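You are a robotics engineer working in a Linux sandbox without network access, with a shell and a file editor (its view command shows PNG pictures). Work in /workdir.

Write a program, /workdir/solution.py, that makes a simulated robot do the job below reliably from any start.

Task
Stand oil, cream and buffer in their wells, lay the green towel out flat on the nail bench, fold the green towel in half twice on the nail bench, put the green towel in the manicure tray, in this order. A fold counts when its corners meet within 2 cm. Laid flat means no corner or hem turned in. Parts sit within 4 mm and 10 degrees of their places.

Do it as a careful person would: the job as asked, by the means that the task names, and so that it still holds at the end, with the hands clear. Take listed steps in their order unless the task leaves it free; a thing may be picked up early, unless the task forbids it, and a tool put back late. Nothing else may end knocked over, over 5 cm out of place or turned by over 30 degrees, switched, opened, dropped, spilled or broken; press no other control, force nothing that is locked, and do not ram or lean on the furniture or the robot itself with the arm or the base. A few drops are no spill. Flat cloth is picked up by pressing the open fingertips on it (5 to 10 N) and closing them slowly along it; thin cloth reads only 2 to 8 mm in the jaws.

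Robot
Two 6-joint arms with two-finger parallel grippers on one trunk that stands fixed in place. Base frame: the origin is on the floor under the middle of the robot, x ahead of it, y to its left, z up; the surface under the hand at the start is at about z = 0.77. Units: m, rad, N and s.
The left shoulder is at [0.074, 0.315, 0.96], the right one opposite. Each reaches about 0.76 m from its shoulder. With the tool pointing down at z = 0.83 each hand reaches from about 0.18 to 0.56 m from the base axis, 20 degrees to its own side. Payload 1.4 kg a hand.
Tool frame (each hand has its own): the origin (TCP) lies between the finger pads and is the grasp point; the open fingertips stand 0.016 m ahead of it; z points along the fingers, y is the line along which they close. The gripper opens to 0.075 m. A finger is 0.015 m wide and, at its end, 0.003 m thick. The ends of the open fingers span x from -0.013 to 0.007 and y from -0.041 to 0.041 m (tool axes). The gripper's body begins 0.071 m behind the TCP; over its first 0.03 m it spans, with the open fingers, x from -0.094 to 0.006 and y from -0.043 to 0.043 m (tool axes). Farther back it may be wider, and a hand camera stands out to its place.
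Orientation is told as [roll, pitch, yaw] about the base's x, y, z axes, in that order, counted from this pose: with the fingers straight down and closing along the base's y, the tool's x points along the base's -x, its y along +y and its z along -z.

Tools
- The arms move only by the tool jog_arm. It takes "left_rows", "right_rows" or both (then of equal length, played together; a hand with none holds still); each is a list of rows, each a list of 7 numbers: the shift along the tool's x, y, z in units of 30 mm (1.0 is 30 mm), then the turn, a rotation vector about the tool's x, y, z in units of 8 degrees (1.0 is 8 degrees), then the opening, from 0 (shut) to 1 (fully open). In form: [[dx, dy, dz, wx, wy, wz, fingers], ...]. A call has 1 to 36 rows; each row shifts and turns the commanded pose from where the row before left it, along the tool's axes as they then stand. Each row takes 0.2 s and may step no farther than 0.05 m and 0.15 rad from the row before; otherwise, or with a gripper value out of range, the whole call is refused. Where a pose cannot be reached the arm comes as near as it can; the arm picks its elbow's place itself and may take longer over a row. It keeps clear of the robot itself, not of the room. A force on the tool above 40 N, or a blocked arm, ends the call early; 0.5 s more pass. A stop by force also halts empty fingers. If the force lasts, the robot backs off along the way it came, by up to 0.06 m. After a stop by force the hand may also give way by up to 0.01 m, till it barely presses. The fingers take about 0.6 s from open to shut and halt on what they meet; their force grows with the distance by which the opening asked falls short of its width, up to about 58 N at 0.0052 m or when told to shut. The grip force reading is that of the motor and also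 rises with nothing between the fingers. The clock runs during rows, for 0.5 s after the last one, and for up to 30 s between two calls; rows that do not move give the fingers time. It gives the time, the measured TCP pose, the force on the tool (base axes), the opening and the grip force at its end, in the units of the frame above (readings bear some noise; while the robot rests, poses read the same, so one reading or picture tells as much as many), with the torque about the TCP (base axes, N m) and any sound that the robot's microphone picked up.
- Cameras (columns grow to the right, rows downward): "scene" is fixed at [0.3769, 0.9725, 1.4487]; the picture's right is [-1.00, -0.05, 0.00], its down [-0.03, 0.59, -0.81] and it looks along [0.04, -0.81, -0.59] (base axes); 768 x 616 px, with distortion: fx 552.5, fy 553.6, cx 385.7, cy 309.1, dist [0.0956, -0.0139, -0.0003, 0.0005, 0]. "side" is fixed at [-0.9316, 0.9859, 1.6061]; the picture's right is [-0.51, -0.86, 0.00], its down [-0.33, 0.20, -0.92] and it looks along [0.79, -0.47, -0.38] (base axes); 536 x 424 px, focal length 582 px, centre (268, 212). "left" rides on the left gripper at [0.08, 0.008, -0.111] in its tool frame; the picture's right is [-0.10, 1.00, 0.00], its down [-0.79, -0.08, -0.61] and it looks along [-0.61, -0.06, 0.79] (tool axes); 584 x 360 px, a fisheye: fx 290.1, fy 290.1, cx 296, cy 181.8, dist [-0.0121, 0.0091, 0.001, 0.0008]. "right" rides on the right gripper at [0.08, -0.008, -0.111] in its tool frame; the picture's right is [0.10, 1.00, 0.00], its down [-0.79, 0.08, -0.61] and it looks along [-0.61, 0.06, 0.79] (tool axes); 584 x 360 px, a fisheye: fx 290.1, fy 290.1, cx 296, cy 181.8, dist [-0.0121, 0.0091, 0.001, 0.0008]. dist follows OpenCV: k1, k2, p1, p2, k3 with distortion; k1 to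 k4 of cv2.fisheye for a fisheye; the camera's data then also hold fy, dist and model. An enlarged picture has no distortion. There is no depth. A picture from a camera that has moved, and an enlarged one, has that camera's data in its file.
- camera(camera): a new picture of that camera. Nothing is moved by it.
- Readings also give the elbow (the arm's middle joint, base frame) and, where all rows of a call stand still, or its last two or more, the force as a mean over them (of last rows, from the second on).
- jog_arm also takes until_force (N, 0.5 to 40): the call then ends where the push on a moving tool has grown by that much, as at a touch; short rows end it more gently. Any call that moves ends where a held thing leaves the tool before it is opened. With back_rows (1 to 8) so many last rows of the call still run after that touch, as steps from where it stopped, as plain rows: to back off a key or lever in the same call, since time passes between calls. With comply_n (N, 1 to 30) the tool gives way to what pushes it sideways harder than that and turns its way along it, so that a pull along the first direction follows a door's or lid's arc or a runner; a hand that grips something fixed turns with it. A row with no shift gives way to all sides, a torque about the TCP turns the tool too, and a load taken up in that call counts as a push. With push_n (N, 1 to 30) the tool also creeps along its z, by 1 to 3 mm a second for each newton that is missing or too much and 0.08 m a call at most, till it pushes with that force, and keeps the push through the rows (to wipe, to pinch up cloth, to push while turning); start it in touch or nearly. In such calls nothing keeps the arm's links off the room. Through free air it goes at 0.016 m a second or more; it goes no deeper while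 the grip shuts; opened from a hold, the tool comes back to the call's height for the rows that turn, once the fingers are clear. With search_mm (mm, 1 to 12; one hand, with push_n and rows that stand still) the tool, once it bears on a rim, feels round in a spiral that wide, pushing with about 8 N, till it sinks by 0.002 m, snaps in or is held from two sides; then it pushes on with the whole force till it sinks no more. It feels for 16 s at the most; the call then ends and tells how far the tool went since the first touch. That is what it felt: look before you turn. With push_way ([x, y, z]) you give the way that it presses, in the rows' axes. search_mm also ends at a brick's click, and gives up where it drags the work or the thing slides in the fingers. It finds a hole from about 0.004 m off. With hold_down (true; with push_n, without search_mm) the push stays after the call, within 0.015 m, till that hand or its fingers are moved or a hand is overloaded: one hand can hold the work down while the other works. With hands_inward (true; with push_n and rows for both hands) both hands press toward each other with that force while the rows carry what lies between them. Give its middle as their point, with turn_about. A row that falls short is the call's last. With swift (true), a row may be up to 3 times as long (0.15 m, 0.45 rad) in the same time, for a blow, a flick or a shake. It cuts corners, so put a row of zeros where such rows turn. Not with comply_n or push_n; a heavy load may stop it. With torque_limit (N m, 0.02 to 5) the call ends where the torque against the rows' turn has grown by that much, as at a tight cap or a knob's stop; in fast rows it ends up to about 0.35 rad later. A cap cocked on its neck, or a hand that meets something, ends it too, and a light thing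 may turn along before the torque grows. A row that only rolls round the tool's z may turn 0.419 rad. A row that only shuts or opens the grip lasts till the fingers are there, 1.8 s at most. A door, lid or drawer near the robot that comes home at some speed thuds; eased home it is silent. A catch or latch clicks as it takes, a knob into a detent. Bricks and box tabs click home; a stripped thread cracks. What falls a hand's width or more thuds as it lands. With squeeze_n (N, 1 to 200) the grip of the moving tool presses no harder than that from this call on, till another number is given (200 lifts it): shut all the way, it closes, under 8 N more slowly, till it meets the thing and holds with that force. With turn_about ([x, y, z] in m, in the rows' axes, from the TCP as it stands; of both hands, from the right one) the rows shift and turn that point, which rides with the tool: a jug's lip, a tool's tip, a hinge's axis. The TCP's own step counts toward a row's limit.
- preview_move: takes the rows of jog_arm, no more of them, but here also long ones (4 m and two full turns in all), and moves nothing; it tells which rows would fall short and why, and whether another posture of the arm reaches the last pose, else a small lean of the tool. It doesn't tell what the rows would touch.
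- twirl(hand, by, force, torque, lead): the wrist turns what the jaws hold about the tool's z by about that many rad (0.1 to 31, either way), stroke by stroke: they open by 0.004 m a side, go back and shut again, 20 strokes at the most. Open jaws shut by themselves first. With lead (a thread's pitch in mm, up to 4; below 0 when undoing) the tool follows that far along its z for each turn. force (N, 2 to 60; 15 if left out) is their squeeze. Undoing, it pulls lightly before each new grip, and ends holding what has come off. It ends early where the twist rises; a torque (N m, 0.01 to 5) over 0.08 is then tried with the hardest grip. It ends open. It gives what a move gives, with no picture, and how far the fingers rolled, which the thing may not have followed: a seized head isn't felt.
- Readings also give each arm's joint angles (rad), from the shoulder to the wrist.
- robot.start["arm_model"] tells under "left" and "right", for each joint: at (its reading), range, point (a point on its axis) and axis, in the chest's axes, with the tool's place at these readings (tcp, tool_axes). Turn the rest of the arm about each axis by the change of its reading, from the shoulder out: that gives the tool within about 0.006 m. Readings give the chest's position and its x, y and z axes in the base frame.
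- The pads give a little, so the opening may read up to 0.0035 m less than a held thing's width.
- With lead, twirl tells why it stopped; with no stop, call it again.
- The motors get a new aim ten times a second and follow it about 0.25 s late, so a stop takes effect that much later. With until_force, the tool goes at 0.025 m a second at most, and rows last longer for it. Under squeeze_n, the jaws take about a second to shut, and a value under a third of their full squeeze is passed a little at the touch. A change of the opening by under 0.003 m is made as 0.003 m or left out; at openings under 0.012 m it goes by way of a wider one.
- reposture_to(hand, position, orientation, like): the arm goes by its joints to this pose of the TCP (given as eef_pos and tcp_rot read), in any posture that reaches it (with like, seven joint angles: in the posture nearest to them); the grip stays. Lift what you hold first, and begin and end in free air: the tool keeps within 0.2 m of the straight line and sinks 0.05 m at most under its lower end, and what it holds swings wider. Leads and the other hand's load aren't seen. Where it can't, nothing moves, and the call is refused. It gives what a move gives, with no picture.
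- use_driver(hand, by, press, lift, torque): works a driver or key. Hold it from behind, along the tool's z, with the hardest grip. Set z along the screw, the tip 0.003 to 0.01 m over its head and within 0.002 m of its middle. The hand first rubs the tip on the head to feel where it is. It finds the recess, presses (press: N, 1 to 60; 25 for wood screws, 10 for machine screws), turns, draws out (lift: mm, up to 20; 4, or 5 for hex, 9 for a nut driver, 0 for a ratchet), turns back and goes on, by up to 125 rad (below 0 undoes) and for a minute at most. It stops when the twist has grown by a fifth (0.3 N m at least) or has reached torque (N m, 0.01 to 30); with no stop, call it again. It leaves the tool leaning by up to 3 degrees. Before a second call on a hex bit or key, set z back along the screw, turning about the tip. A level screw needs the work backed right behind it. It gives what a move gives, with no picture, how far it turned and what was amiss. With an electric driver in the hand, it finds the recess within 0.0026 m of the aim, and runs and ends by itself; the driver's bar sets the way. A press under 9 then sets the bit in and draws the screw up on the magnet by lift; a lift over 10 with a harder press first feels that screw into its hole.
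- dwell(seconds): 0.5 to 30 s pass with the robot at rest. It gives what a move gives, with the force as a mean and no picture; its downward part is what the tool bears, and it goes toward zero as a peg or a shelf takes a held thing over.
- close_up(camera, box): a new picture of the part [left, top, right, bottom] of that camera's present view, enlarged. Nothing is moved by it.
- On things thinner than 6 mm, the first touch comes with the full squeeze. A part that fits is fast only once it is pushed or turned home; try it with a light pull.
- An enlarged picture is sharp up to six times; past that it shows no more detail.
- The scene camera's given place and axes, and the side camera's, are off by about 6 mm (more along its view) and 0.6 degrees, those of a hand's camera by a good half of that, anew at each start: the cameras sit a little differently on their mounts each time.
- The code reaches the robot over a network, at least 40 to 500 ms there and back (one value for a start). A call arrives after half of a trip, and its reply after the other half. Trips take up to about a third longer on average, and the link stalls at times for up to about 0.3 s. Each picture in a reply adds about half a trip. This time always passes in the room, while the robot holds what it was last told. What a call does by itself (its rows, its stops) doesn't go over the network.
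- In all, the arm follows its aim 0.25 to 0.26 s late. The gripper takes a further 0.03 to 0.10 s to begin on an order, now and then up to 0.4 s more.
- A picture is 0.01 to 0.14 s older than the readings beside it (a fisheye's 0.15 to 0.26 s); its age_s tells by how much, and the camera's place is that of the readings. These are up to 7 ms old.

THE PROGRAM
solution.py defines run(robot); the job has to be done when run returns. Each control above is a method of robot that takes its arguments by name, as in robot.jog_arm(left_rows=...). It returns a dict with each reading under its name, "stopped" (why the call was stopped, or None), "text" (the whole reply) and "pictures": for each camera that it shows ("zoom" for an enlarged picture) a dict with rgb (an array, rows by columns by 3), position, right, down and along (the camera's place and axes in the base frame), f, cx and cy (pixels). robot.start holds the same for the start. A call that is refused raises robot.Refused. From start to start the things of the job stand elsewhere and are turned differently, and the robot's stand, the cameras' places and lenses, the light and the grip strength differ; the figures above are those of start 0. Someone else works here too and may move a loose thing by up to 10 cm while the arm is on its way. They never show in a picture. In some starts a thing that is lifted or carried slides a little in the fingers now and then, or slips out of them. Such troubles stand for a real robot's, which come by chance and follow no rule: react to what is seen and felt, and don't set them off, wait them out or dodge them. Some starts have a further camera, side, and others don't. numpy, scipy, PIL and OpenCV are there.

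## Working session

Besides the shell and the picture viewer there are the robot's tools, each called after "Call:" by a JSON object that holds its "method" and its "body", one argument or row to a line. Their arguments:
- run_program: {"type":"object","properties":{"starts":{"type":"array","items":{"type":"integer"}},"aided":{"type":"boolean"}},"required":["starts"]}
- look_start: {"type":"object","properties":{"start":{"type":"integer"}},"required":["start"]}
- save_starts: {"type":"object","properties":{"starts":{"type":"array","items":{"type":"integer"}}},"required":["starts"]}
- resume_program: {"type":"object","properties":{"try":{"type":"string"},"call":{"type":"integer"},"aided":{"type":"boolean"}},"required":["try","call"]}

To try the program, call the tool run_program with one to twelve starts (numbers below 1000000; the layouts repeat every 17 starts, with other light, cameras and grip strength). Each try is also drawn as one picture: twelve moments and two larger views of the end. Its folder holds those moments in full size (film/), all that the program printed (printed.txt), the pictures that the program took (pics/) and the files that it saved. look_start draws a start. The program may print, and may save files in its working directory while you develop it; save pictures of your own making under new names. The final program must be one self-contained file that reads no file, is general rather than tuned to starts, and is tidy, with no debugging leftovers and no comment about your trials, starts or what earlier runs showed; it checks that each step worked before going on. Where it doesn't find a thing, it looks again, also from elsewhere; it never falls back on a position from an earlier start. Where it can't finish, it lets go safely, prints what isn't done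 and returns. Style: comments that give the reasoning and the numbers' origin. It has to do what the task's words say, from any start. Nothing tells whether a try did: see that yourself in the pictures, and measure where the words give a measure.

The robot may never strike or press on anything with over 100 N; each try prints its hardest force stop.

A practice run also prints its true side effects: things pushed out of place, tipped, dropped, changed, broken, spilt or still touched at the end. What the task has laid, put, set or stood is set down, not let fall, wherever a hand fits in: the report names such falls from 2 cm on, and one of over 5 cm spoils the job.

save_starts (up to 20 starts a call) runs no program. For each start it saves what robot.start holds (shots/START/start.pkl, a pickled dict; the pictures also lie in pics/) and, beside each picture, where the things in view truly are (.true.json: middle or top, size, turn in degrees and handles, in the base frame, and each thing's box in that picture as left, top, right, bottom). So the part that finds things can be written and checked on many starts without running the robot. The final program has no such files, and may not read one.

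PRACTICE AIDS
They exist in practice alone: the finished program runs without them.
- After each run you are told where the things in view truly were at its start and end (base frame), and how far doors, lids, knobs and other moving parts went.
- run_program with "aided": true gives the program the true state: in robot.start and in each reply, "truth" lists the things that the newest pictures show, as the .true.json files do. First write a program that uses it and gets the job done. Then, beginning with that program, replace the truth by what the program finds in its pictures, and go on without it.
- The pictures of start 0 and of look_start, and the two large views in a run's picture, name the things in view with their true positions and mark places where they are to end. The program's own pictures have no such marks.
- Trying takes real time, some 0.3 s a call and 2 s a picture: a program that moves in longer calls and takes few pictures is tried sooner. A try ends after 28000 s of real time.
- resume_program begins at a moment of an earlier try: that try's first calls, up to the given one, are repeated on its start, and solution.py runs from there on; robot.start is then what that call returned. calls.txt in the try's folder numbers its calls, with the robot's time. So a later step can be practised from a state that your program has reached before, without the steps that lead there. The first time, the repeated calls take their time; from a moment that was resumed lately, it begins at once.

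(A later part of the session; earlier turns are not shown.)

```bash
cd /workdir && cat src/j_spread.py src/k_fold.py
```

```text
class Spreader:
    """Lays the towel out flat, with its long sides along the bench.

    Whatever the towel hangs from, its lowest point is a true corner, and when it is then drawn down onto the bench
    that corner trails, flat and free. So each lay hands over a corner to pinch for the next.
    """

    LEFT = np.array([0.0, 1.0])

    def __init__(self, hands):
        self.hands, self.rig, self.bench = hands, hands.rig, hands.bench

    def grab(self, seen):
        """Take the heap anywhere with the right hand, well inside its outline."""
        hands, arm, home = self.hands, self.rig.right, self.bench.place(0.08, -0.15)[:2]
        self.rig.park(self.rig.left)
        xy = seen.plan.xy[seen.mask].mean(0) if seen.area > 0.004 else self.bench.place(0.12, -0.25)[:2]
        for _ in range(3):
            cloth = hands.survey({arm: xy})
            if cloth.area < 0.004:
                raise Lost("the towel is not in sight")
            deep = cloth.plan.xy[cloth.inside > min(0.035, 0.9 * cloth.inside.max())]
            xy, R = hands.grasp(arm, cloth, deep[np.argmin(np.linalg.norm(deep - home, axis=1))], 0.05, self.LEFT)
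            arm.grip = 0.05 / 0.075
            hands.travel({arm: hands.pose(at(xy, BENCH_Z + 0.1), R)}, 0.9)
            # Someone may have moved it while the arm was on its way.
            if cloth.plan.value(Cloth([self.rig.look(arm)]).inside, xy) > 0.015 and hands.take({arm: (xy, R, (0, 0))}, 0.008):
                hands.holding[arm] = np.zeros(2)
                return
        raise Lost("the towel does not come up in the fingers")

    def drag(self):
        """Hang the towel from the right hand and draw it down to the right. Returns the way to its trailing end."""
        arm, place = self.rig.right, self.bench.place
        # It hangs as far to the left as the arm gets, and comes down in front of the extractor.
        v = next((v for v in np.arange(0.14, 0, -0.02)
                  if arm.least_lean(place(0.13, v, 0.49), arm.outward(place(0.13, v)), most=1.5) is not None), 0.0)
        top, end = place(0.13, v, 0.49), place(0.10, max(v - 0.5, -0.41), 0.02)
        self.hands.carry({arm: [(arm.tip() + [0, 0, 0.12], arm.yaw()), (top, None)]}, 0.25, rest=3)
        log(' hung', round(v, 2), mm(arm.gap), tw())
        self.hands.carry({arm: [(end, 0.0)]})
        log(' dragged', tw())
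        return unit((top - end)[:2])

    def trailing(self, arm, near, pointing, yaw=None):
        """Look for the corner that trails this way, at about this place."""
        cloth = self.hands.survey({arm: near[:2]}, yaw=yaw)
        return cloth, cloth.extreme(pointing, near[:2], 0.22)

    def change_corner(self, near, pointing):
        """Let go of the towel and take it with the right hand by a trailing corner."""
        hands, arm = self.hands, self.rig.right
        hands.release(list(hands.holding), 0.04)
        self.rig.park(self.rig.left)
        cloth, corner = self.trailing(arm, near, pointing)
        hands.pinch(cloth, {arm: (corner, pointing, -np.array(pointing))})

    def lay_outward(self, span, depth, far, middle=0.0):
        """Draw the towel, which hangs so deep, over the bench's edge and down: the edge combs its lower end back."""
        reach = min(depth + 0.035, far)
        self.hands.stretched(span, [(0.08, 0.12), (0.06, depth + 0.05), (-0.035, depth + 0.05)], 0.2, 3, middle)
        log(' hangs', mm(span), tw())
        self.hands.stretched(span, [(-0.035, depth - 0.03), (0.1, depth - 0.07), (reach, 0.025 + 1.2 * (depth + 0.035 - reach)),
                                    (reach, 0.025)], middle=middle)
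        log(' laid out', tw())

    def take_long_hem(self):
        """With a corner in the right hand, get hold of both ends of a long hem. Else the right hand has another corner.

        With the opposite corner in the left hand, the other two hang down as flaps and then trail when laid. The one
        that trails farthest lies free, and its long hem runs to the hand on the other side.
        """
        hands, (left, right), place = self.hands, self.rig.arms, self.bench.place
        pointing = self.drag()
        grip = right.tip()
        cloth, corner = self.trailing(left, grip[:2] + 0.38 * pointing, pointing)
        log(' length', mm(dist(corner, grip[:2])))
        # Much less than the diagonal means that the towel is caught in itself, or is not held at a corner.
        if dist(corner, grip[:2]) < 0.375:
            self.change_corner(corner - 0.03 * pointing, pointing)
            return False
        hands.carry({right: [(grip + at(0.025 * pointing, 0), 0.0)]})
        hands.pinch(cloth, {left: (corner, pointing, -pointing)})
        span = dist(corner, grip[:2]) - 0.045
        self.lay_outward(span, LONG * SHORT / np.hypot(LONG, SHORT), 0.28)
        # The scene camera sees the front of the bench under the arms.
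        seen = Cloth([self.rig.look(None, [place(u, v) for u in (-0.05, 0.3) for v in (-0.3, 0.3)])])
        u, v = seen.extreme([-1, 0]) - place(0, 0)[:2]
        if u < 0.045:
            hands.stretched(span, [(min(0.33 - u, 0.32), 0.025)])
        arm, pointing = (left, [-1, 0.3]) if v > 0 else (right, [-1, -0.3])
        hands.release([arm])
        cloth, corner = self.trailing(arm, place(max(u, 0.05), v), pointing, yaw=0.0)
        hem = self.rig.other(arm).tip()[:2] - corner
        log(' apex', mm([u, v]), mm(corner - place(0, 0)[:2]), mm(hem))
        if not (cloth.is_corner(corner) and np.linalg.norm(hem) > 0.24):
            self.change_corner(corner, pointing)
            return False
        hands.pinch(cloth, {arm: (corner, pointing, hem)})
        return True

    def take_corner(self, cloth):
        """Take the towel by a corner with the right hand: one that lies free, or else one that a drag brings out."""
        arm = self.rig.right
        for pointing in ([-1, -1], [-1, 0], [-1, 1]) if cloth.area > 0.45 * LONG * SHORT else ():
            corner = cloth.extreme(pointing)
            if cloth.is_corner(corner) and corner[0] > self.bench.edge + 0.01:
                self.rig.park(self.rig.left)
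                return self.hands.pinch(cloth, {arm: (corner, pointing, -np.array(pointing))})
        self.grab(cloth)
        pointing = self.drag()
        self.change_corner(arm.tip()[:2] + 0.27 * pointing, pointing)

    def near_hem(self, cloth):
        """What pinch() needs to take both ends of the hem next to the robot, or None if no long hem lies there."""
        pointing = {arm: np.array([-1.0, arm.side]) for arm in self.rig.arms}
        corners = {arm: cloth.extreme(pointing[arm]) for arm in pointing}
        log('near hem', mm(dist(*corners.values())), [cloth.is_corner(c) for c in corners.values()])
        if cloth.area < 0.7 * LONG * SHORT or dist(*corners.values()) < LONG - 0.04:
            return None
        return {arm: (corners[arm], pointing[arm], corners[self.rig.other(arm)] - corners[arm]) for arm in corners}

    def lay_inward(self):
        """Hang the towel over the place of its far hem and draw it down toward the robot."""
        hands = self.hands
        hands.stretched(hands.span(LONG), [(0.1, 0.15), (0.25, SHORT + 0.03), (0.345, SHORT + 0.02)], 0.2, rest=3)
        log(' hangs', tw())
        # A shallow descent at the touch drags the lower hem a little, so that it cannot curl under.
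        hands.stretched(hands.span(LONG), [(0.27, SHORT - 0.035), (0.13, 0.12), (0.04, 0.02), (0.035, 0.006)], 0.12)
        log(' down', [mm(a.tip()) for a in self.rig.arms], tw())
        hands.release(self.rig.arms, hands.OPENING, {arm: (0, arm.side, 0) for arm in self.rig.arms})

    def inspect(self):
        return self.hands.survey({arm: self.bench.place(0.09, 0.17 * arm.side) for arm in self.rig.arms}, yaw=0.0)

    @staticmethod
    def is_flat(cloth):
        """A corner or hem that is turned in leaves a gap in the rectangle, or makes it short."""
        corners = cloth.rectangle()
        sides = dist(corners[0], corners[1]), dist(corners[1], corners[2])
        log('inspect', mm(sides), 'short', mm(cloth.shortfall(corners)), 'area %.3f' % (cloth.area / LONG / SHORT), tw())
        return abs(sides[0] - LONG) < 0.012 and abs(sides[1] - SHORT) < 0.01 and cloth.shortfall(corners) < 0.009

    def run(self):
        """Returns the towel lying flat."""
        hands, cloth, inward = self.hands, self.hands.overview(), False
        for _ in range(12):
            try:
                hem = self.near_hem(cloth)
                if hem:
                    hands.pinch(cloth, hem)
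                else:
                    self.take_corner(cloth)
                    if not any(self.take_long_hem() for _ in range(3)):
                        raise Lost("the towel does not hang open")
                # Each long hem in turn gets to hang free and to trail.
                if hem and inward:
                    self.lay_inward()
                else:
                    self.lay_outward(hands.span(LONG), SHORT - 0.012, 0.3)
                    hands.release(self.rig.arms)
                inward = not (hem and inward)
                cloth = self.inspect()
                if self.is_flat(cloth):
                    return cloth
                checkpoint(self.rig, 'laid%d' % _)  #DEV
            except Lost as lost:
                log('LOST', lost)
                hands.put_down()
                cloth = hands.overview()
            if self.rig.reply['time'] > TMAX: break  #DEV
        raise Trouble("the towel does not lie flat")

class Folder:
    """Folds the flat towel twice and puts it in the tray."""

    OPENING = 0.048
    INSET = 0.03    # how far from the short hems the first fold is pinched
    SKEW = 0.3

    def __init__(self, spreader):
        self.spreader, self.hands, self.rig, self.bench = spreader, spreader.hands, spreader.rig, spreader.bench
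        # The once folded towel is laid where the right hand reaches both its ends, clear of the tray.
        self.home = np.array([self.bench.edge + 0.09, min(-0.155, self.bench.tray_side - LONG / 2 - 0.042)])

    @staticmethod
    def axes(cloth):
        """The middle of the towel's rectangle, the way of its longer sides (to the left), and its length and width."""
        a, b, c, _ = corners = cloth.rectangle()
        long, short = sorted([a - b, c - b], key=np.linalg.norm, reverse=True)
        return corners.mean(0), unit(long) * np.sign(long[1]), np.linalg.norm(long), np.linalg.norm(short)

    def hover(self, places, opening, height=0.05):
        """Bring the open fingers over places, each given with the tool's axes."""
        for arm in places:
            arm.grip = opening / 0.075
        self.hands.travel({arm: self.hands.slanted(arm, at(xy, BENCH_Z + height), R) for arm, (xy, R) in places.items()}, 0.9)

    def lift(self, plans, height, least, press=Hands.PRESS):
        """Pinch up the towel where its top lies so high; the jaws have to read at least so much."""
        hands = self.hands
        hands.holding = {arm: np.zeros(2) for arm in hands.take(plans, press, BENCH_Z + height, 0.0015)}
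        if min(arm.gap for arm in plans) < least:
            raise Lost("the towel does not come up in the fingers")

    def first_fold(self, cloth):
        """Long hem onto long hem, with both hands.

        A pinch leaves a ripple that would spoil the corners' meeting, so the towel is pinched on the line of the fold.
        Lifted, its halves hang side by side with their corners free, and they are drawn down onto the bench together.
        """
        hands, rig = self.hands, self.rig
        middle, along, _, _ = self.axes(cloth)
        ahead = way(heading(along) - np.pi / 2)
        places = {}
        for arm in rig.arms:
            xy = middle + arm.side * along * (LONG / 2 - self.INSET)
            places[arm] = xy, hands.steady(arm, [at(xy, BENCH_Z + h) for h in (-0.01, 0.03)], heading(-arm.side * along) + self.SKEW)
        self.hover(places, self.OPENING)
        for arm, (xy, R) in places.items():
            centre = Cloth([rig.look(arm)]).centre(xy, ahead, 0.018)
            C = corners(); ends = C[np.argsort(C[:, 1] * arm.side)[2:], :2]  #DEV
            log(' centre', arm.name, mm(centre - xy), 'true', mm(np.dot(ends.mean(0) - centre, ahead)), mm(dist(*ends)))
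            places[arm] = centre, R
        self.lift({arm: (xy, R, (0, 0)) for arm, (xy, R) in places.items()}, 0.003, 0.003)
        span, depth = dist(*(xy for xy, _ in places.values())), SHORT / 2 - self.OPENING / 2
        routes = {}
        for arm, (xy, R) in places.items():
            end, R = np.array([self.bench.edge + 0.04, self.home[1] + arm.side * span / 2]), rot_z(-self.SKEW) @ R
            # The way down is shallow while the hems touch, so that both halves trail and neither can splay forward.
            routes[arm] = [hands.slanted(arm, at(xy, BENCH_Z + depth + 0.045), R)] + [
                hands.slanted(arm, at(end + [back, 0], BENCH_Z + h), rot_z(-heading(ahead)) @ R) for back, h in (
                    (depth + 0.08, depth + 0.05), (depth + 0.075, depth + 0.035), (depth - 0.025, depth - 0.025),
                    (0.03, 0.035), (0, 0.012))]
        hands.convey({arm: route[:2] for arm, route in routes.items()}, 0.12, rest=3)
        log(' hangs', [mm(a.gap) for a in rig.arms], [mm(a.tip()) for a in rig.arms], [round(np.degrees(a.lean())) for a in rig.arms], tw())
        hands.convey({arm: route[2:] for arm, route in routes.items()}, 0.1)
        log(' down', [mm(a.tip()) for a in rig.arms], tw())
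        hands.release(rig.arms, 0.04)

    def see_strip(self):
        return self.hands.survey({arm: self.home + [0, 0.16 * arm.side] for arm in self.rig.arms}, CLOTH_Z + 0.003, 0.0)

    def second_fold(self, cloth, opening=0.07, outside=0.01, inset=0.04):
        """Short hem onto short hem: the right hand turns the left half over like a page, and the other stays as it lies."""
        hands, rig, arm = self.hands, self.rig, self.rig.right
        along = self.axes(cloth)[1]
        start, goal = (cloth.extreme(rot_z(-side * np.pi / 4)[:2, :2] @ along * side) for side in (1, -1))
        along = unit(start - goal)
        ahead = way(heading(along) - np.pi / 2)
        yaw, xy = heading(ahead), start - inset * ahead - along * (opening / 2 - outside)
        lean = hands.least_lean(arm, [(at(xy + 0.01 * along, BENCH_Z + h), yaw, -0.05) for h in (-0.01, 0.04)])
        R = hands.tilted(yaw, lean, -0.05)
        rig.park(rig.left)
        self.hover({arm: (xy, R)}, opening)
        start = self.far_corner(Cloth([rig.look(arm)], CLOTH_Z + 0.003), start, along, ahead)
        xy = start - inset * ahead - along * (opening / 2 - outside)
        C = corners()[:, :2]; log(' start', mm((C - start) @ along), mm((C - start) @ ahead), 'lean %.0f' % np.degrees(lean))  #DEV
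        self.lift({arm: (xy, R, -along * opening / 2)}, 0.005, 0.006, 0.018)
        spot = hands.pinched[arm]
        over = lambda xy, h, tilt: hands.pose(at(xy, BENCH_Z + h), hands.tilted(yaw, lean, tilt))
        # By as much as the hand fell short of its sweep, the towel has been dragged to the left.
        goal = goal + along * (opening / 2 - np.dot(xy - spot, along))
        end = lambda: goal + 0.029 * along + ahead * (np.dot(spot - start, ahead) - 0.007)
        # The arc keeps inside the circle round the fold, so that the lower half is never pulled at.
        arc = lambda *stops: [over(spot + s * (end() - spot), h, tilt) for s, h, tilt in stops]
        hands.convey({arm: arc((0.15, 0.055, 0), (0.4, 0.08, 0), (0.6, 0.08, 0))}, 0.1, rest=2)
        log(' mid', mm(arm.gap), tw())
        if arm.gap < 0.006:
            hands.convey({arm: arc((0.4, 0.08, 0), (0.15, 0.055, 0), (0, 0.02, 0))}, 0.1)
            raise Lost("a layer slipped from the fingers")
        seen = self.far_corner(Cloth([rig.look(arm)], CLOTH_Z + 0.003), goal, -along, ahead)
        C = corners()[:, :2]; log(' goal', mm(seen - goal), mm((C - seen) @ along), mm((C - seen) @ ahead))  #DEV
        goal = seen
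        route = arc((0.82, 0.06, 0.5), (0.94, 0.035, 0.8), (1, 0.016, 0.8))
        hands.convey({arm: route}, 0.1)
        rig.settle({arm: route[-1]}, 0.003, 1)
        log(' down', mm(arm.gap), mm(arm.tip() - at(end(), BENCH_Z)), tw(), snap(rig, 'down', None, around(arm.tip(), -0.02, 0.02)))
        # Freed, the pinched hem springs open. The lower finger is then drawn out from under it.
        hands.release([arm], opening, {arm: UP}, at(-opening * along, 0.01))

    @staticmethod
    def far_corner(cloth, about, outward, ahead):
        """Where the short hem that faces outward meets the far long hem, close to a place."""
        end = cloth.border(about - 0.04 * ahead - 0.04 * outward, outward, 0.015)
        side = cloth.border(end - 0.025 * outward, ahead, 0.012)
        return end + ahead * np.dot(side - end, ahead)

    def see_packet(self):
        return self.hands.survey({self.rig.right: self.home - [0, 0.1]}, CLOTH_Z + 0.008, 0.0)

    def into_tray(self, cloth, tray, opening=0.055):
        """Take the packet by its fold, which holds all layers together, and draw it over the rim into the open part."""
        hands, rig, arm = self.hands, self.rig, self.rig.left
        middle, along, length, _ = self.axes(cloth)
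        ahead = way(heading(along) - np.pi / 2)
        # One finger stands on the bench beside the fold and pushes it up against the other, which pins the packet.
        yaw, xy = heading(ahead), middle + along * (length / 2 + 0.012 - opening / 2)
        lean = hands.least_lean(arm, [(at(xy - along * back, BENCH_Z + h), yaw, -0.28)
                                      for back in (0, 0.04) for h in (-0.01, 0.04)])
        R = hands.tilted(yaw, lean, -0.28)
        rig.park(rig.right)
        self.hover({arm: (xy, R)}, opening, 0.06)
        near = Cloth([rig.look(arm)], BENCH_Z + 0.014)
        seen = near.border(xy - 0.03 * along, along, 0.02) + along * (0.012 - opening / 2)
        log(' fold', mm(seen - xy), 'lean', round(np.degrees(lean)))
        self.lift({arm: (seen, R, -along * opening / 2)}, 0.008, 0.006)
        lengthwise = way(wrap(tray.yaw - np.pi / 4, np.pi) + np.pi / 4)
        goal, put = tray.to_base(tray.OPEN_MIDDLE)[:2], heading(lengthwise) - np.pi / 2
        route = [hands.pose(at(hands.pinched[arm] + 0.05 * along, BENCH_Z + 0.05), R)] + [
            hands.pose(at(goal + s * lengthwise, BENCH_Z + h), hands.tilted(put, lean, -0.28))
            for s, h in ((-0.25, 0.06), (-0.17, 0.065), (0.0, 0.06), (0.06, 0.045), (0.075, 0.022))]
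        hands.convey({arm: route[:4]}, 0.12)
        log(' enters', mm(arm.gap), tw(), snap(rig, 'enter', None, around(arm.tip() - [0, 0.07, 0], -0.06, 0.0)))
        hands.convey({arm: route[4:]}, 0.1)
        log(' down', mm(arm.tip()), tw(), snap(rig, 'down', arm))
        hands.release([arm], 0.035, {arm: at(lengthwise, 0)})
        return hands.survey({arm: goal}, tray.FLOOR + 0.009)
```

```bash
cd /workdir && cat src/g_bench.py src/g_items.py
```

```text
class Bench:
    """The free stretch of bench to the right of the tray.

    A place on it is given as u from the front edge, v to the left of its middle and h above it.
    """

    def __init__(self, views, tray):
        plan = Plan(tray.p[:2] - [0.3, 0.9], tray.p[:2] + [0.3, 0.1], 0.002)
        xs, ys = plan.xy[:, 0, 0], plan.xy[0, :, 1]
        self.tray_side = tray_side = tray.box(0)[:, 1].min()
        beside = (ys < tray_side - 0.02) & (ys > tray_side - 0.3)
        # The bench is a warmer colour than the floor and all that stands on it. Each camera has its own cast,
        # so warmth is counted in units of what that camera sees beside the tray.
        maps = []
        for view in views:
            r, _, b = np.moveaxis(blurred(view.rgb, 1.0), -1, 0)
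            warmth = plan.draw(view, np.where(view.hidden(), np.float32("nan"), (r - b) / (r + b + 20)), BENCH_Z, np.nan)
            patch = warmth[abs(xs - tray.p[0] - 0.03) < 0.13][:, beside]
            if np.isfinite(patch).mean() > 0.1:
                maps.append(warmth / np.nanmedian(patch))
        maps = np.array(maps)
        rise = np.nansum(np.clip(maps[:, 3:] - maps[:, :-3], -0.3, 0.3)[:, :, beside], axis=(0, 2))
        self.edge = xs[np.argmax(rise * (xs[3:] < tray.p[0] - 0.1))] + 1.5 * plan.step
        # A tall thing hides bench from some cameras only, so a spot is bare if any of them sees it bare.
        bare = np.nan_to_num(maps).max(0) > 0.72
        taken = lambda near, far: bare[(xs > self.edge + near) & (xs < self.edge + far)].mean(0) < 0.4
        right = ys[taken(0.26, 0.32) & (ys < tray_side - 0.1)].max(initial=ys[0])
        self.middle = min((right + tray_side) / 2, right + 0.24)
        # The blurriest picture sets each border, about 1 cm inside the mirror's foot.
        self.mirror_end = ys[taken(0.335, 0.385) & (ys > self.middle)].min(initial=ys[-1]) - 0.02
        # The dust extractor is 75 mm high, and its knob reaches to 0.22 m from the edge.
        self.extractor = Solid([self.edge + 0.33, right - 0.15], BENCH_Z + 0.075, (0.11, 0.153))

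    def place(self, u, v, h=0.0):
        return np.array([self.edge + u, self.middle + v, BENCH_Z + h])


# ------------------------------------------------------------------------------------ oil, cream and buffer

def tint(view, colours):
    """An image that is above zero on these colours. Thresholds lie halfway to the tray's nearest other colour."""
    r, g, b = np.moveaxis(blurred(view.rgb, 0.8) + 8, -1, 0)
    images = {"pink": lambda: np.minimum((r - g) / (r + g) - 0.08, 1.5 * (b - g) / (b + g) + 0.02),
              "teal": lambda: 0.6 * (np.minimum(b, g) - r) / (np.minimum(b, g) + r) - 0.12,
              "amber": lambda: np.minimum((r - 1.55 * g) / (r + g + 60), (g - b) / (g + b) - 0.1),
              "white": lambda: np.minimum((b - r) / (b + r) + 0.14, 0.12 - abs(r - g) / (r + g))}
    image = np.max([images[colour]() for colour in colours.split()], 0)
    return np.where(view.hidden(surely=True), np.nan, 2 * np.clip(image, -0.3, 0.3)).astype(np.float32)


def prism(radius, low, high, sides=32):
    angles = (np.arange(sides) + 0.5) * 2 * np.pi / sides
    return np.array([at(radius * way(a), z) for a in angles for z in (low, high)])


def outline(view, points):
    """Places 2 mm apart on the outline of a convex shape, and the way into the shape at each, in the picture."""
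    uv = view.project(points)
    hull = cv2.convexHull(uv.astype(np.float32), returnPoints=False)[:, 0]
    places, inward = [], []
    for i, j in zip(hull, np.roll(hull, -1)):
        count = max(int(dist(points[i], points[j]) / 0.002), 1)
        places.extend(points[i] + ((np.arange(count) + 0.5) / count)[:, None] * (points[j] - points[i]))
        inward.extend([way(heading(uv[j] - uv[i]) + np.pi / 2)] * count)
    return np.array(places), np.array(inward)


class Item:
    """A thing that goes into a well. Its parts are convex shapes of known colours, measured in enlarged pictures."""

    def __init__(self, name, width, height, hold, parts, square=False):
        self.name, self.width, self.height, self.parts, self.square = name, width, height, parts, square
        self.hold = hold    # height of the TCP over the foot: the fingertips stay 5 mm or more above the well's rim
        self.foot, self.yaw = None, 0.0

    def solid(self):
        if self.square:
            return Solid(self.foot, self.foot[2] + self.height, [self.width / 2] * 2, self.yaw)
        return Solid(self.foot, self.foot[2] + self.height, radius=self.width / 2)

    def search(self, views, tray, bench):
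        """The foot at which the parts cover most of their colours: in the tray, or on the bench round it."""
        xy = Plan((bench.edge, tray.p[1] - 0.26), (bench.edge + 0.32, tray.p[1] + 0.26), 0.004).xy.reshape(-1, 2)
        feet = np.c_[xy, tray.level(xy)][np.isfinite(tray.level(xy))]
        cover = 1.0
        for view, (colours, shape) in itertools.product(views, self.parts):
            # The colour has to fill the outline, and must end at it; a thing in front only weakens the first test.
            middle, image = shape.mean(0), np.clip(np.nan_to_num(tint(view, colours)) * 10, 0, 1)
            spokes = outline(view, tray.p + shape)[0][::3] - tray.p - middle
            core, inside, outside = (
                sample(image, view.project(feet[:, None] + middle + points)).mean(1)
                for points in (spokes / 2, spokes - 0.002 * unit(spokes), spokes + 0.004 * unit(spokes)))
            cover = cover * np.maximum(core / 2 + inside - 1.5 * outside, 0.05)
        return feet[np.argmax(cover)]

    def fit(self, views, foot, axes, loose=False, sunk=0.0):
        """Move the shape till its outline fits the pictures. Returns its foot, its axes and the share that fits.

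        It stays upright on its level unless it is loose, as in the fingers; so much of it may be sunk in a well.
        """
        pairs = [(k, view, tint(view, colours), np.maximum(shape, [-1, -1, sunk]))
                 for k, view in enumerate(views) for colours, shape in self.parts]
        # How far it may be off in shift and turn. Blur and shade also swell each outline a little, and shift it up,
        # down and in depth; sideways they act alike on both edges, so that direction is the one to trust.
        sizes = np.r_[0.01, 0.01, 0.004 * loose, [0.01 * loose] * 2, 0.3 * self.square,
                      [0.0007 * loose, 0.002 * loose] * len(views), [0.0002] * len(pairs)]
        x = np.zeros(len(sizes))
        placed = lambda x: (foot + (x * sizes)[:3], rot_vec((x * sizes)[3:6]) @ axes)
        for reach in (6, 4, 2, 1.2):    # mm
            p, R = placed(x)
            matches = []
            for k, view, image, shape in pairs:
                pixel = 1000 * dist(view.p, p) / view.f[0]
                places, inward = outline(view, p + shape @ R.T)
                edge, weight = match_edges(image, view.project(places), inward, max(reach / pixel, 2))
                matches.append((k, view, (places - p) @ R, edge, inward * pixel, weight))
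            weights, scale = np.concatenate([match[-1] for match in matches]), 0.25 * reach + 0.1

            def misses(x):
                (p, R), (shifts, swells) = placed(x), np.split((x * sizes)[6:], [2 * len(views)])
                return np.concatenate([
                    np.sum((view.project(p + shifts[2 * k] * UP + shifts[2 * k + 1] * unit(p - view.p) + own @ R.T) - edge)
                           * inward, 1) - 1000 * swell for (k, view, own, edge, inward, _), swell in zip(matches, swells)])

            robust = lambda r: np.sign(r) * scale * np.sqrt(np.log1p((r / scale) ** 2))
            x = least_squares(lambda x: np.r_[weights * robust(misses(x)), x], x, max_nfev=15).x
        self.swell = (x * sizes)[6:]  #DEV
        return placed(x) + (np.mean((weights > 0.3) & (abs(misses(x)) < 0.8)),)

    def locate(self, views, tray, bench, near=None):
        """Find the item standing upright in some pictures, near a place or anywhere. Returns whether it was found."""
        guesses = [(near, 0.0)] if near is not None else [(self.search(views, tray, bench), 0.0),
                                                          (tray.well(self.name), Tray.DEPTH)]
        yaws = self.yaw + np.radians([0, 30, 60] if self.square else [0])
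        foot, axes, share = max((self.fit(views, foot, rot_z(yaw), sunk=sunk) for foot, sunk in guesses for yaw in yaws),
                                key=lambda fit: fit[2])
        self.share = share  #DEV
        if share > 0.25:
            self.foot, self.yaw = foot, heading(axes[:, 0])
        return share > 0.25


def items():
    return [Item("oil", 0.030, 0.082, 0.038, [("amber", prism(0.015, 0.001, 0.047)),
                                              ("white", prism(0.0063, 0.066, 0.08, 12))]),
            Item("cream", 0.047, 0.046, 0.037, [("teal", prism(0.0228, 0.035, 0.0457)),
                                                ("white teal", prism(0.023, 0.0015, 0.0455))]),
            Item("buffer", 0.025, 0.090, 0.05, [("pink", prism(0.0172, 0.0003, 0.0897, 4))], square=True)]


class Stander:
    """Stands the items in their wells, with the left hand."""

    SPARE = 0.024   # how much wider than an item the fingers are opened

    def __init__(self, rig, tray, bench):
        self.rig, self.arm, self.tray, self.bench, self.items = rig, rig.left, tray, bench, items()

    def seated(self, item):
        return dist(item.foot, self.tray.well(item.name)) < 0.004

    def survey(self):
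        """Find the tray and the items. One may hide another, so the scene camera and the hand's work together."""
        missing = self.items
        for dy, yaw in ((0.0, 0.0), (-0.1, 0.7), (0.1, -0.5)):
            self.tray, view = track_tray(self.rig, self.tray)
            self.rig.travel({self.arm: self.arm.view_of(self.tray.p[:2] + [-0.03, dy], yaw)}, rest=2)
            views = [view, self.look(self.arm)]
            missing = [item for item in missing if not item.locate(views, self.tray, self.bench)]
            log('survey', [(i.name, round(i.share, 2), off_item(i)) for i in self.items])
            if not missing:
                return
        raise Trouble("the %s is nowhere to be seen standing" % missing[0].name)

    def look(self, arm, at_points=None):
        """A picture whose camera is placed by the tray's edges in it, which is finer than the arm's readings."""
        view = self.rig.look(arm, at_points)
        fitted = copy.copy(view)
        count = search_camera(fitted, self.tray, 0.02 if arm else 0.004, 0.004)[0]
        log('  look', arm and arm.name, count, mm(view.on_level(fitted.project(self.tray.p), Tray.TOP) - self.tray.p))
        return fitted if count >= 40 else view

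    @staticmethod
    def pose(item, foot, yaw, lean, back=0.0):
        """The tool's pose on an item, or drawn back from it along a line from which the camera sees all of it."""
        return foot + item.hold * UP - back * aim(yaw, lean / 2)[:, 2], aim(yaw, lean)

    def plan(self, item):
        """The lean, the yaws for taking and setting, and the lift, that keep the hand clearest of the other items."""
        arm, well = self.arm, self.tray.well(item.name)
        others = [other.solid() for other in self.items if other is not item]
        options = []
        for lean in np.radians(np.arange(0, 46, 5)):
            ends = []
            for foot, faces in ((item.foot, item.yaw), (well, self.tray.yaw)):
                yaws = wrap(faces + np.arange(4) * np.pi / 2) if item.square else np.radians(np.arange(-70, 71, 10))
                found = []
                for yaw in yaws:
                    poses = [self.pose(item, foot, yaw, lean, back) for back in (0, 0.03, 0.09)]
                    if min(arm.room(*pose) for pose in poses) > 0.02:
                        clear = min(clearance(hand_points(*pose, item.width + self.SPARE), others) for pose in poses)
                        # More than 18 mm of room gains nothing; then the straighter wrist wins.
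                        found.append((min(clear, 0.018) - 0.004 * abs(wrap(yaw - arm.outward(foot))), yaw))
                ends.append(max(found, default=(-1.0, 0.0)))
            options.append((min(ends)[0] + 0.2 * max(ends)[0] - 0.006 * lean, lean, ends[0][1], ends[1][1]))
        score, lean, take, put = max(options)
        if score < 0:
            raise Lost("the hand has no room round the %s" % item.name)
        # Carried low, a thing that slips has not far to fall.
        for lift in Tray.DEPTH + np.array([0.008, 0.02, 0.035, 0.05, 0.07, 0.09]):
            stops = [(item.foot + t * (well - item.foot) + lift * UP, take + t * (put - take)) for t in np.linspace(0, 1, 12)]
            points = [np.vstack([hand_points(*self.pose(item, foot, yaw, lean), item.width), foot + prism(0.6 * item.width, 0, 0)])
                      for foot, yaw in stops[1:-1]]
            if clearance(np.vstack(points), others) > 0.01:
                break
        log('plan', item.name, 'score', mm(score), np.round(np.degrees([lean, take, put])), 'lift', mm(lift))
        return lean, take, put, lift

    def hold_at(self, foot, axes):
        """Note where the item in the fingers is, in the tool's axes."""
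        p, R = self.arm.pose()
        self.held = R.T @ (foot - p), R.T @ axes

    def held_place(self):
        p, R = self.arm.pose()
        return p + R @ self.held[0], R @ self.held[1]

    def holding(self, foot, yaw):
        """The tool's pose that brings the held item upright to this place."""
        R = rot_z(yaw) @ self.held[1].T
        return foot - R @ self.held[0], R

    def stand(self, item):
        """One attempt at bringing an item from where it stands into its well."""
        rig, arm = self.rig, self.arm
        lean, take, put, lift = self.plan(item)
        foot, well = item.foot, self.tray.well(item.name)
        pose = lambda back=0.0: {arm: self.pose(item, foot, take, lean, back)}
        arm.grip = min((item.width + self.SPARE) / 0.075, 1.0)
        rig.travel(pose(0.09), rest=2)
        # Someone may have moved it while the arm was on its way.
        if not any(item.locate([rig.look(*eye)], self.tray, self.bench, foot) and dist(item.foot, foot) < 0.006
                   for eye in ((arm,), (None, self.tray.box(0.07, 0.1)))):
            raise Lost("the %s is not where it was" % item.name)
        log(' again', round(item.share, 2), mm(item.foot - foot), off_item(item))
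        rig.move(pose(0.02), speed=0.12)
        rig.settle(pose(), 0.002)
        rig.fingers({arm: 0.0}, squeeze_n=40)
        try:
            # The fingers centre the item between them; across them it stays where it stood.
            p, R = arm.pose()
            self.hold_at(foot + R[:, 1] * np.dot(p - item.hold * UP - foot, R[:, 1]), rot_z(take))
            self.taken = self.held[1]
            self.check(item)
            self.check(item, rig.move({arm: [self.holding(foot + lift * UP, take), self.holding(well + lift * UP, put)]}, speed=0.1))
            if not self.insert(item, put):
                # On the rim it would topple, so it goes back to where it stood.
                rig.move({arm: [self.holding(well + lift * UP, put), self.holding(foot + lift * UP, take),
                                self.holding(foot, take)]}, speed=0.1)
        finally:
            rig.fingers({arm: min((item.width + self.SPARE) / 0.075, 1.0)}, rows=3, squeeze_n=200)
            p, R = arm.pose()
            rig.move({arm: (p - 0.09 * aim(arm.yaw(), lean / 2)[:, 2], R)}, speed=0.1)

    def check(self, item, stopped=None):
        if abs(self.arm.gap - item.width) > 0.006:
            raise Lost("the %s is not in the fingers" % item.name)

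    def sight(self, item):
        """See where the held item is: the hand's camera fixes it across the fingers, the scene camera along them."""
        views = [self.look(self.arm), self.look(None, self.tray.box(0.01, 0.06))]
        foot, axes, share = item.fit(views, self.held_place()[0], self.arm.pose()[1] @ self.taken, loose=True)
        log(' sight', round(share, 2), 'moved', mm(foot - self.held_place()[0]), np.round(np.degrees(vec_of(axes @ self.held_place()[1].T)), 1), 'at', mm(foot - self.tray.well(item.name)), 'true', true_foot(item) is not None and mm(true_foot(item) - foot), 'swell', mm(item.swell), keep_sight(item, views, *self.held_place(), self.tray))
        if share > 0.15:
            self.hold_at(foot, axes)

    def line_up(self, goal):
        """Bring the held foot just above a place, on the arc by which the shoulder alone would lower it there."""
        arm = self.arm
        for _ in range(14):
            foot, J = self.held_place()[0], arm.chain.jacobian(arm.q + arm.offset)[:, :3]
            levers = J[:3] + np.cross(J[3:].T, foot - arm.pose()[0]).T
            steps = np.linalg.solve(levers, goal - foot)
            # Turret and elbow set where the arc meets the rim's level; the shoulder only keeps 4 mm above it.
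            across = np.linalg.norm(levers - np.outer(levers[:, 1], levers[2] / levers[2, 1]), axis=0)
            steps[1] += 0.004 / levers[2, 1]
            far = abs(steps) * [across[0], abs(levers[2, 1]), across[2]] > [0.0003, 0.002, 0.0004]
            if not far.any():
                break
            self.rig.inch(arm, np.r_[far * (0.5 * steps + 0.15 * arm.PLAY[:3] * np.sign(steps)), 0, 0, 0])
        log('  lined', _, mm(steps * [across[0], abs(levers[2, 1]), across[2]]))

    def insert(self, item, yaw):
        """Lower the held item into its well, which leaves it less than a millimetre all round."""
        rig, arm, well = self.rig, self.arm, self.tray.well(item.name)
        depth = lambda: Tray.TOP - self.held_place()[0][2]
        # Should it land on the rim, it is lifted and tried a millimetre aside. Sliding would drag the tray along.
        for attempt, aside in enumerate([(0, 0), (0, 0), (1, 0), (-1, 0), (0, 0), (0, 1), (0, -1), (2, 0), (-2, 0)]):
            if attempt in (0, 1, 4):
                self.sight(item)
            if attempt == 0 or np.linalg.norm(vec_of(self.held_place()[1] @ rot_z(-yaw))) > 0.035:
                rig.settle({arm: self.holding(well + (Tray.DEPTH + 0.006) * UP, yaw)}, 0.0012, 3)
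            self.line_up(well + at(0.001 * np.array(aside), Tray.DEPTH - 0.0005))
            stalls = 0
            while depth() < 0.004 and stalls < 2:
                before = depth()
                self.check(item, rig.inch(arm, np.array([0, 0.011, 0, 0, 0, 0])))
                stalls += (1 if before > -0.002 else 0.5) * (depth() < before + 0.001)
            log(' probe', aside, mm(self.held_place()[0] - well), np.round(np.degrees(vec_of(self.held_place()[1] @ rot_z(-yaw))), 1), arm.force)
            p, R = arm.pose()
            if depth() > 0.004:
                rig.move({arm: (p - (Tray.DEPTH - depth()) * UP, R)}, speed=0.03, free=False)
                log(' bottom', mm(self.held_place()[0] - well), arm.force)
                if depth() > 0.008:
                    return True
            rig.move({arm: (at(p, p[2] + depth() + 0.006), R)}, speed=0.05)
        return False

    def run(self):
        self.survey()
        for item in self.items:
            for _ in range(5):
                if self.seated(item):
                    break
                try:
                    self.stand(item)
                except Lost as lost:
                    log('lost:', lost)
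                self.survey()
            if not self.seated(item):
                raise Trouble("the %s does not stand in its well" % item.name)
```

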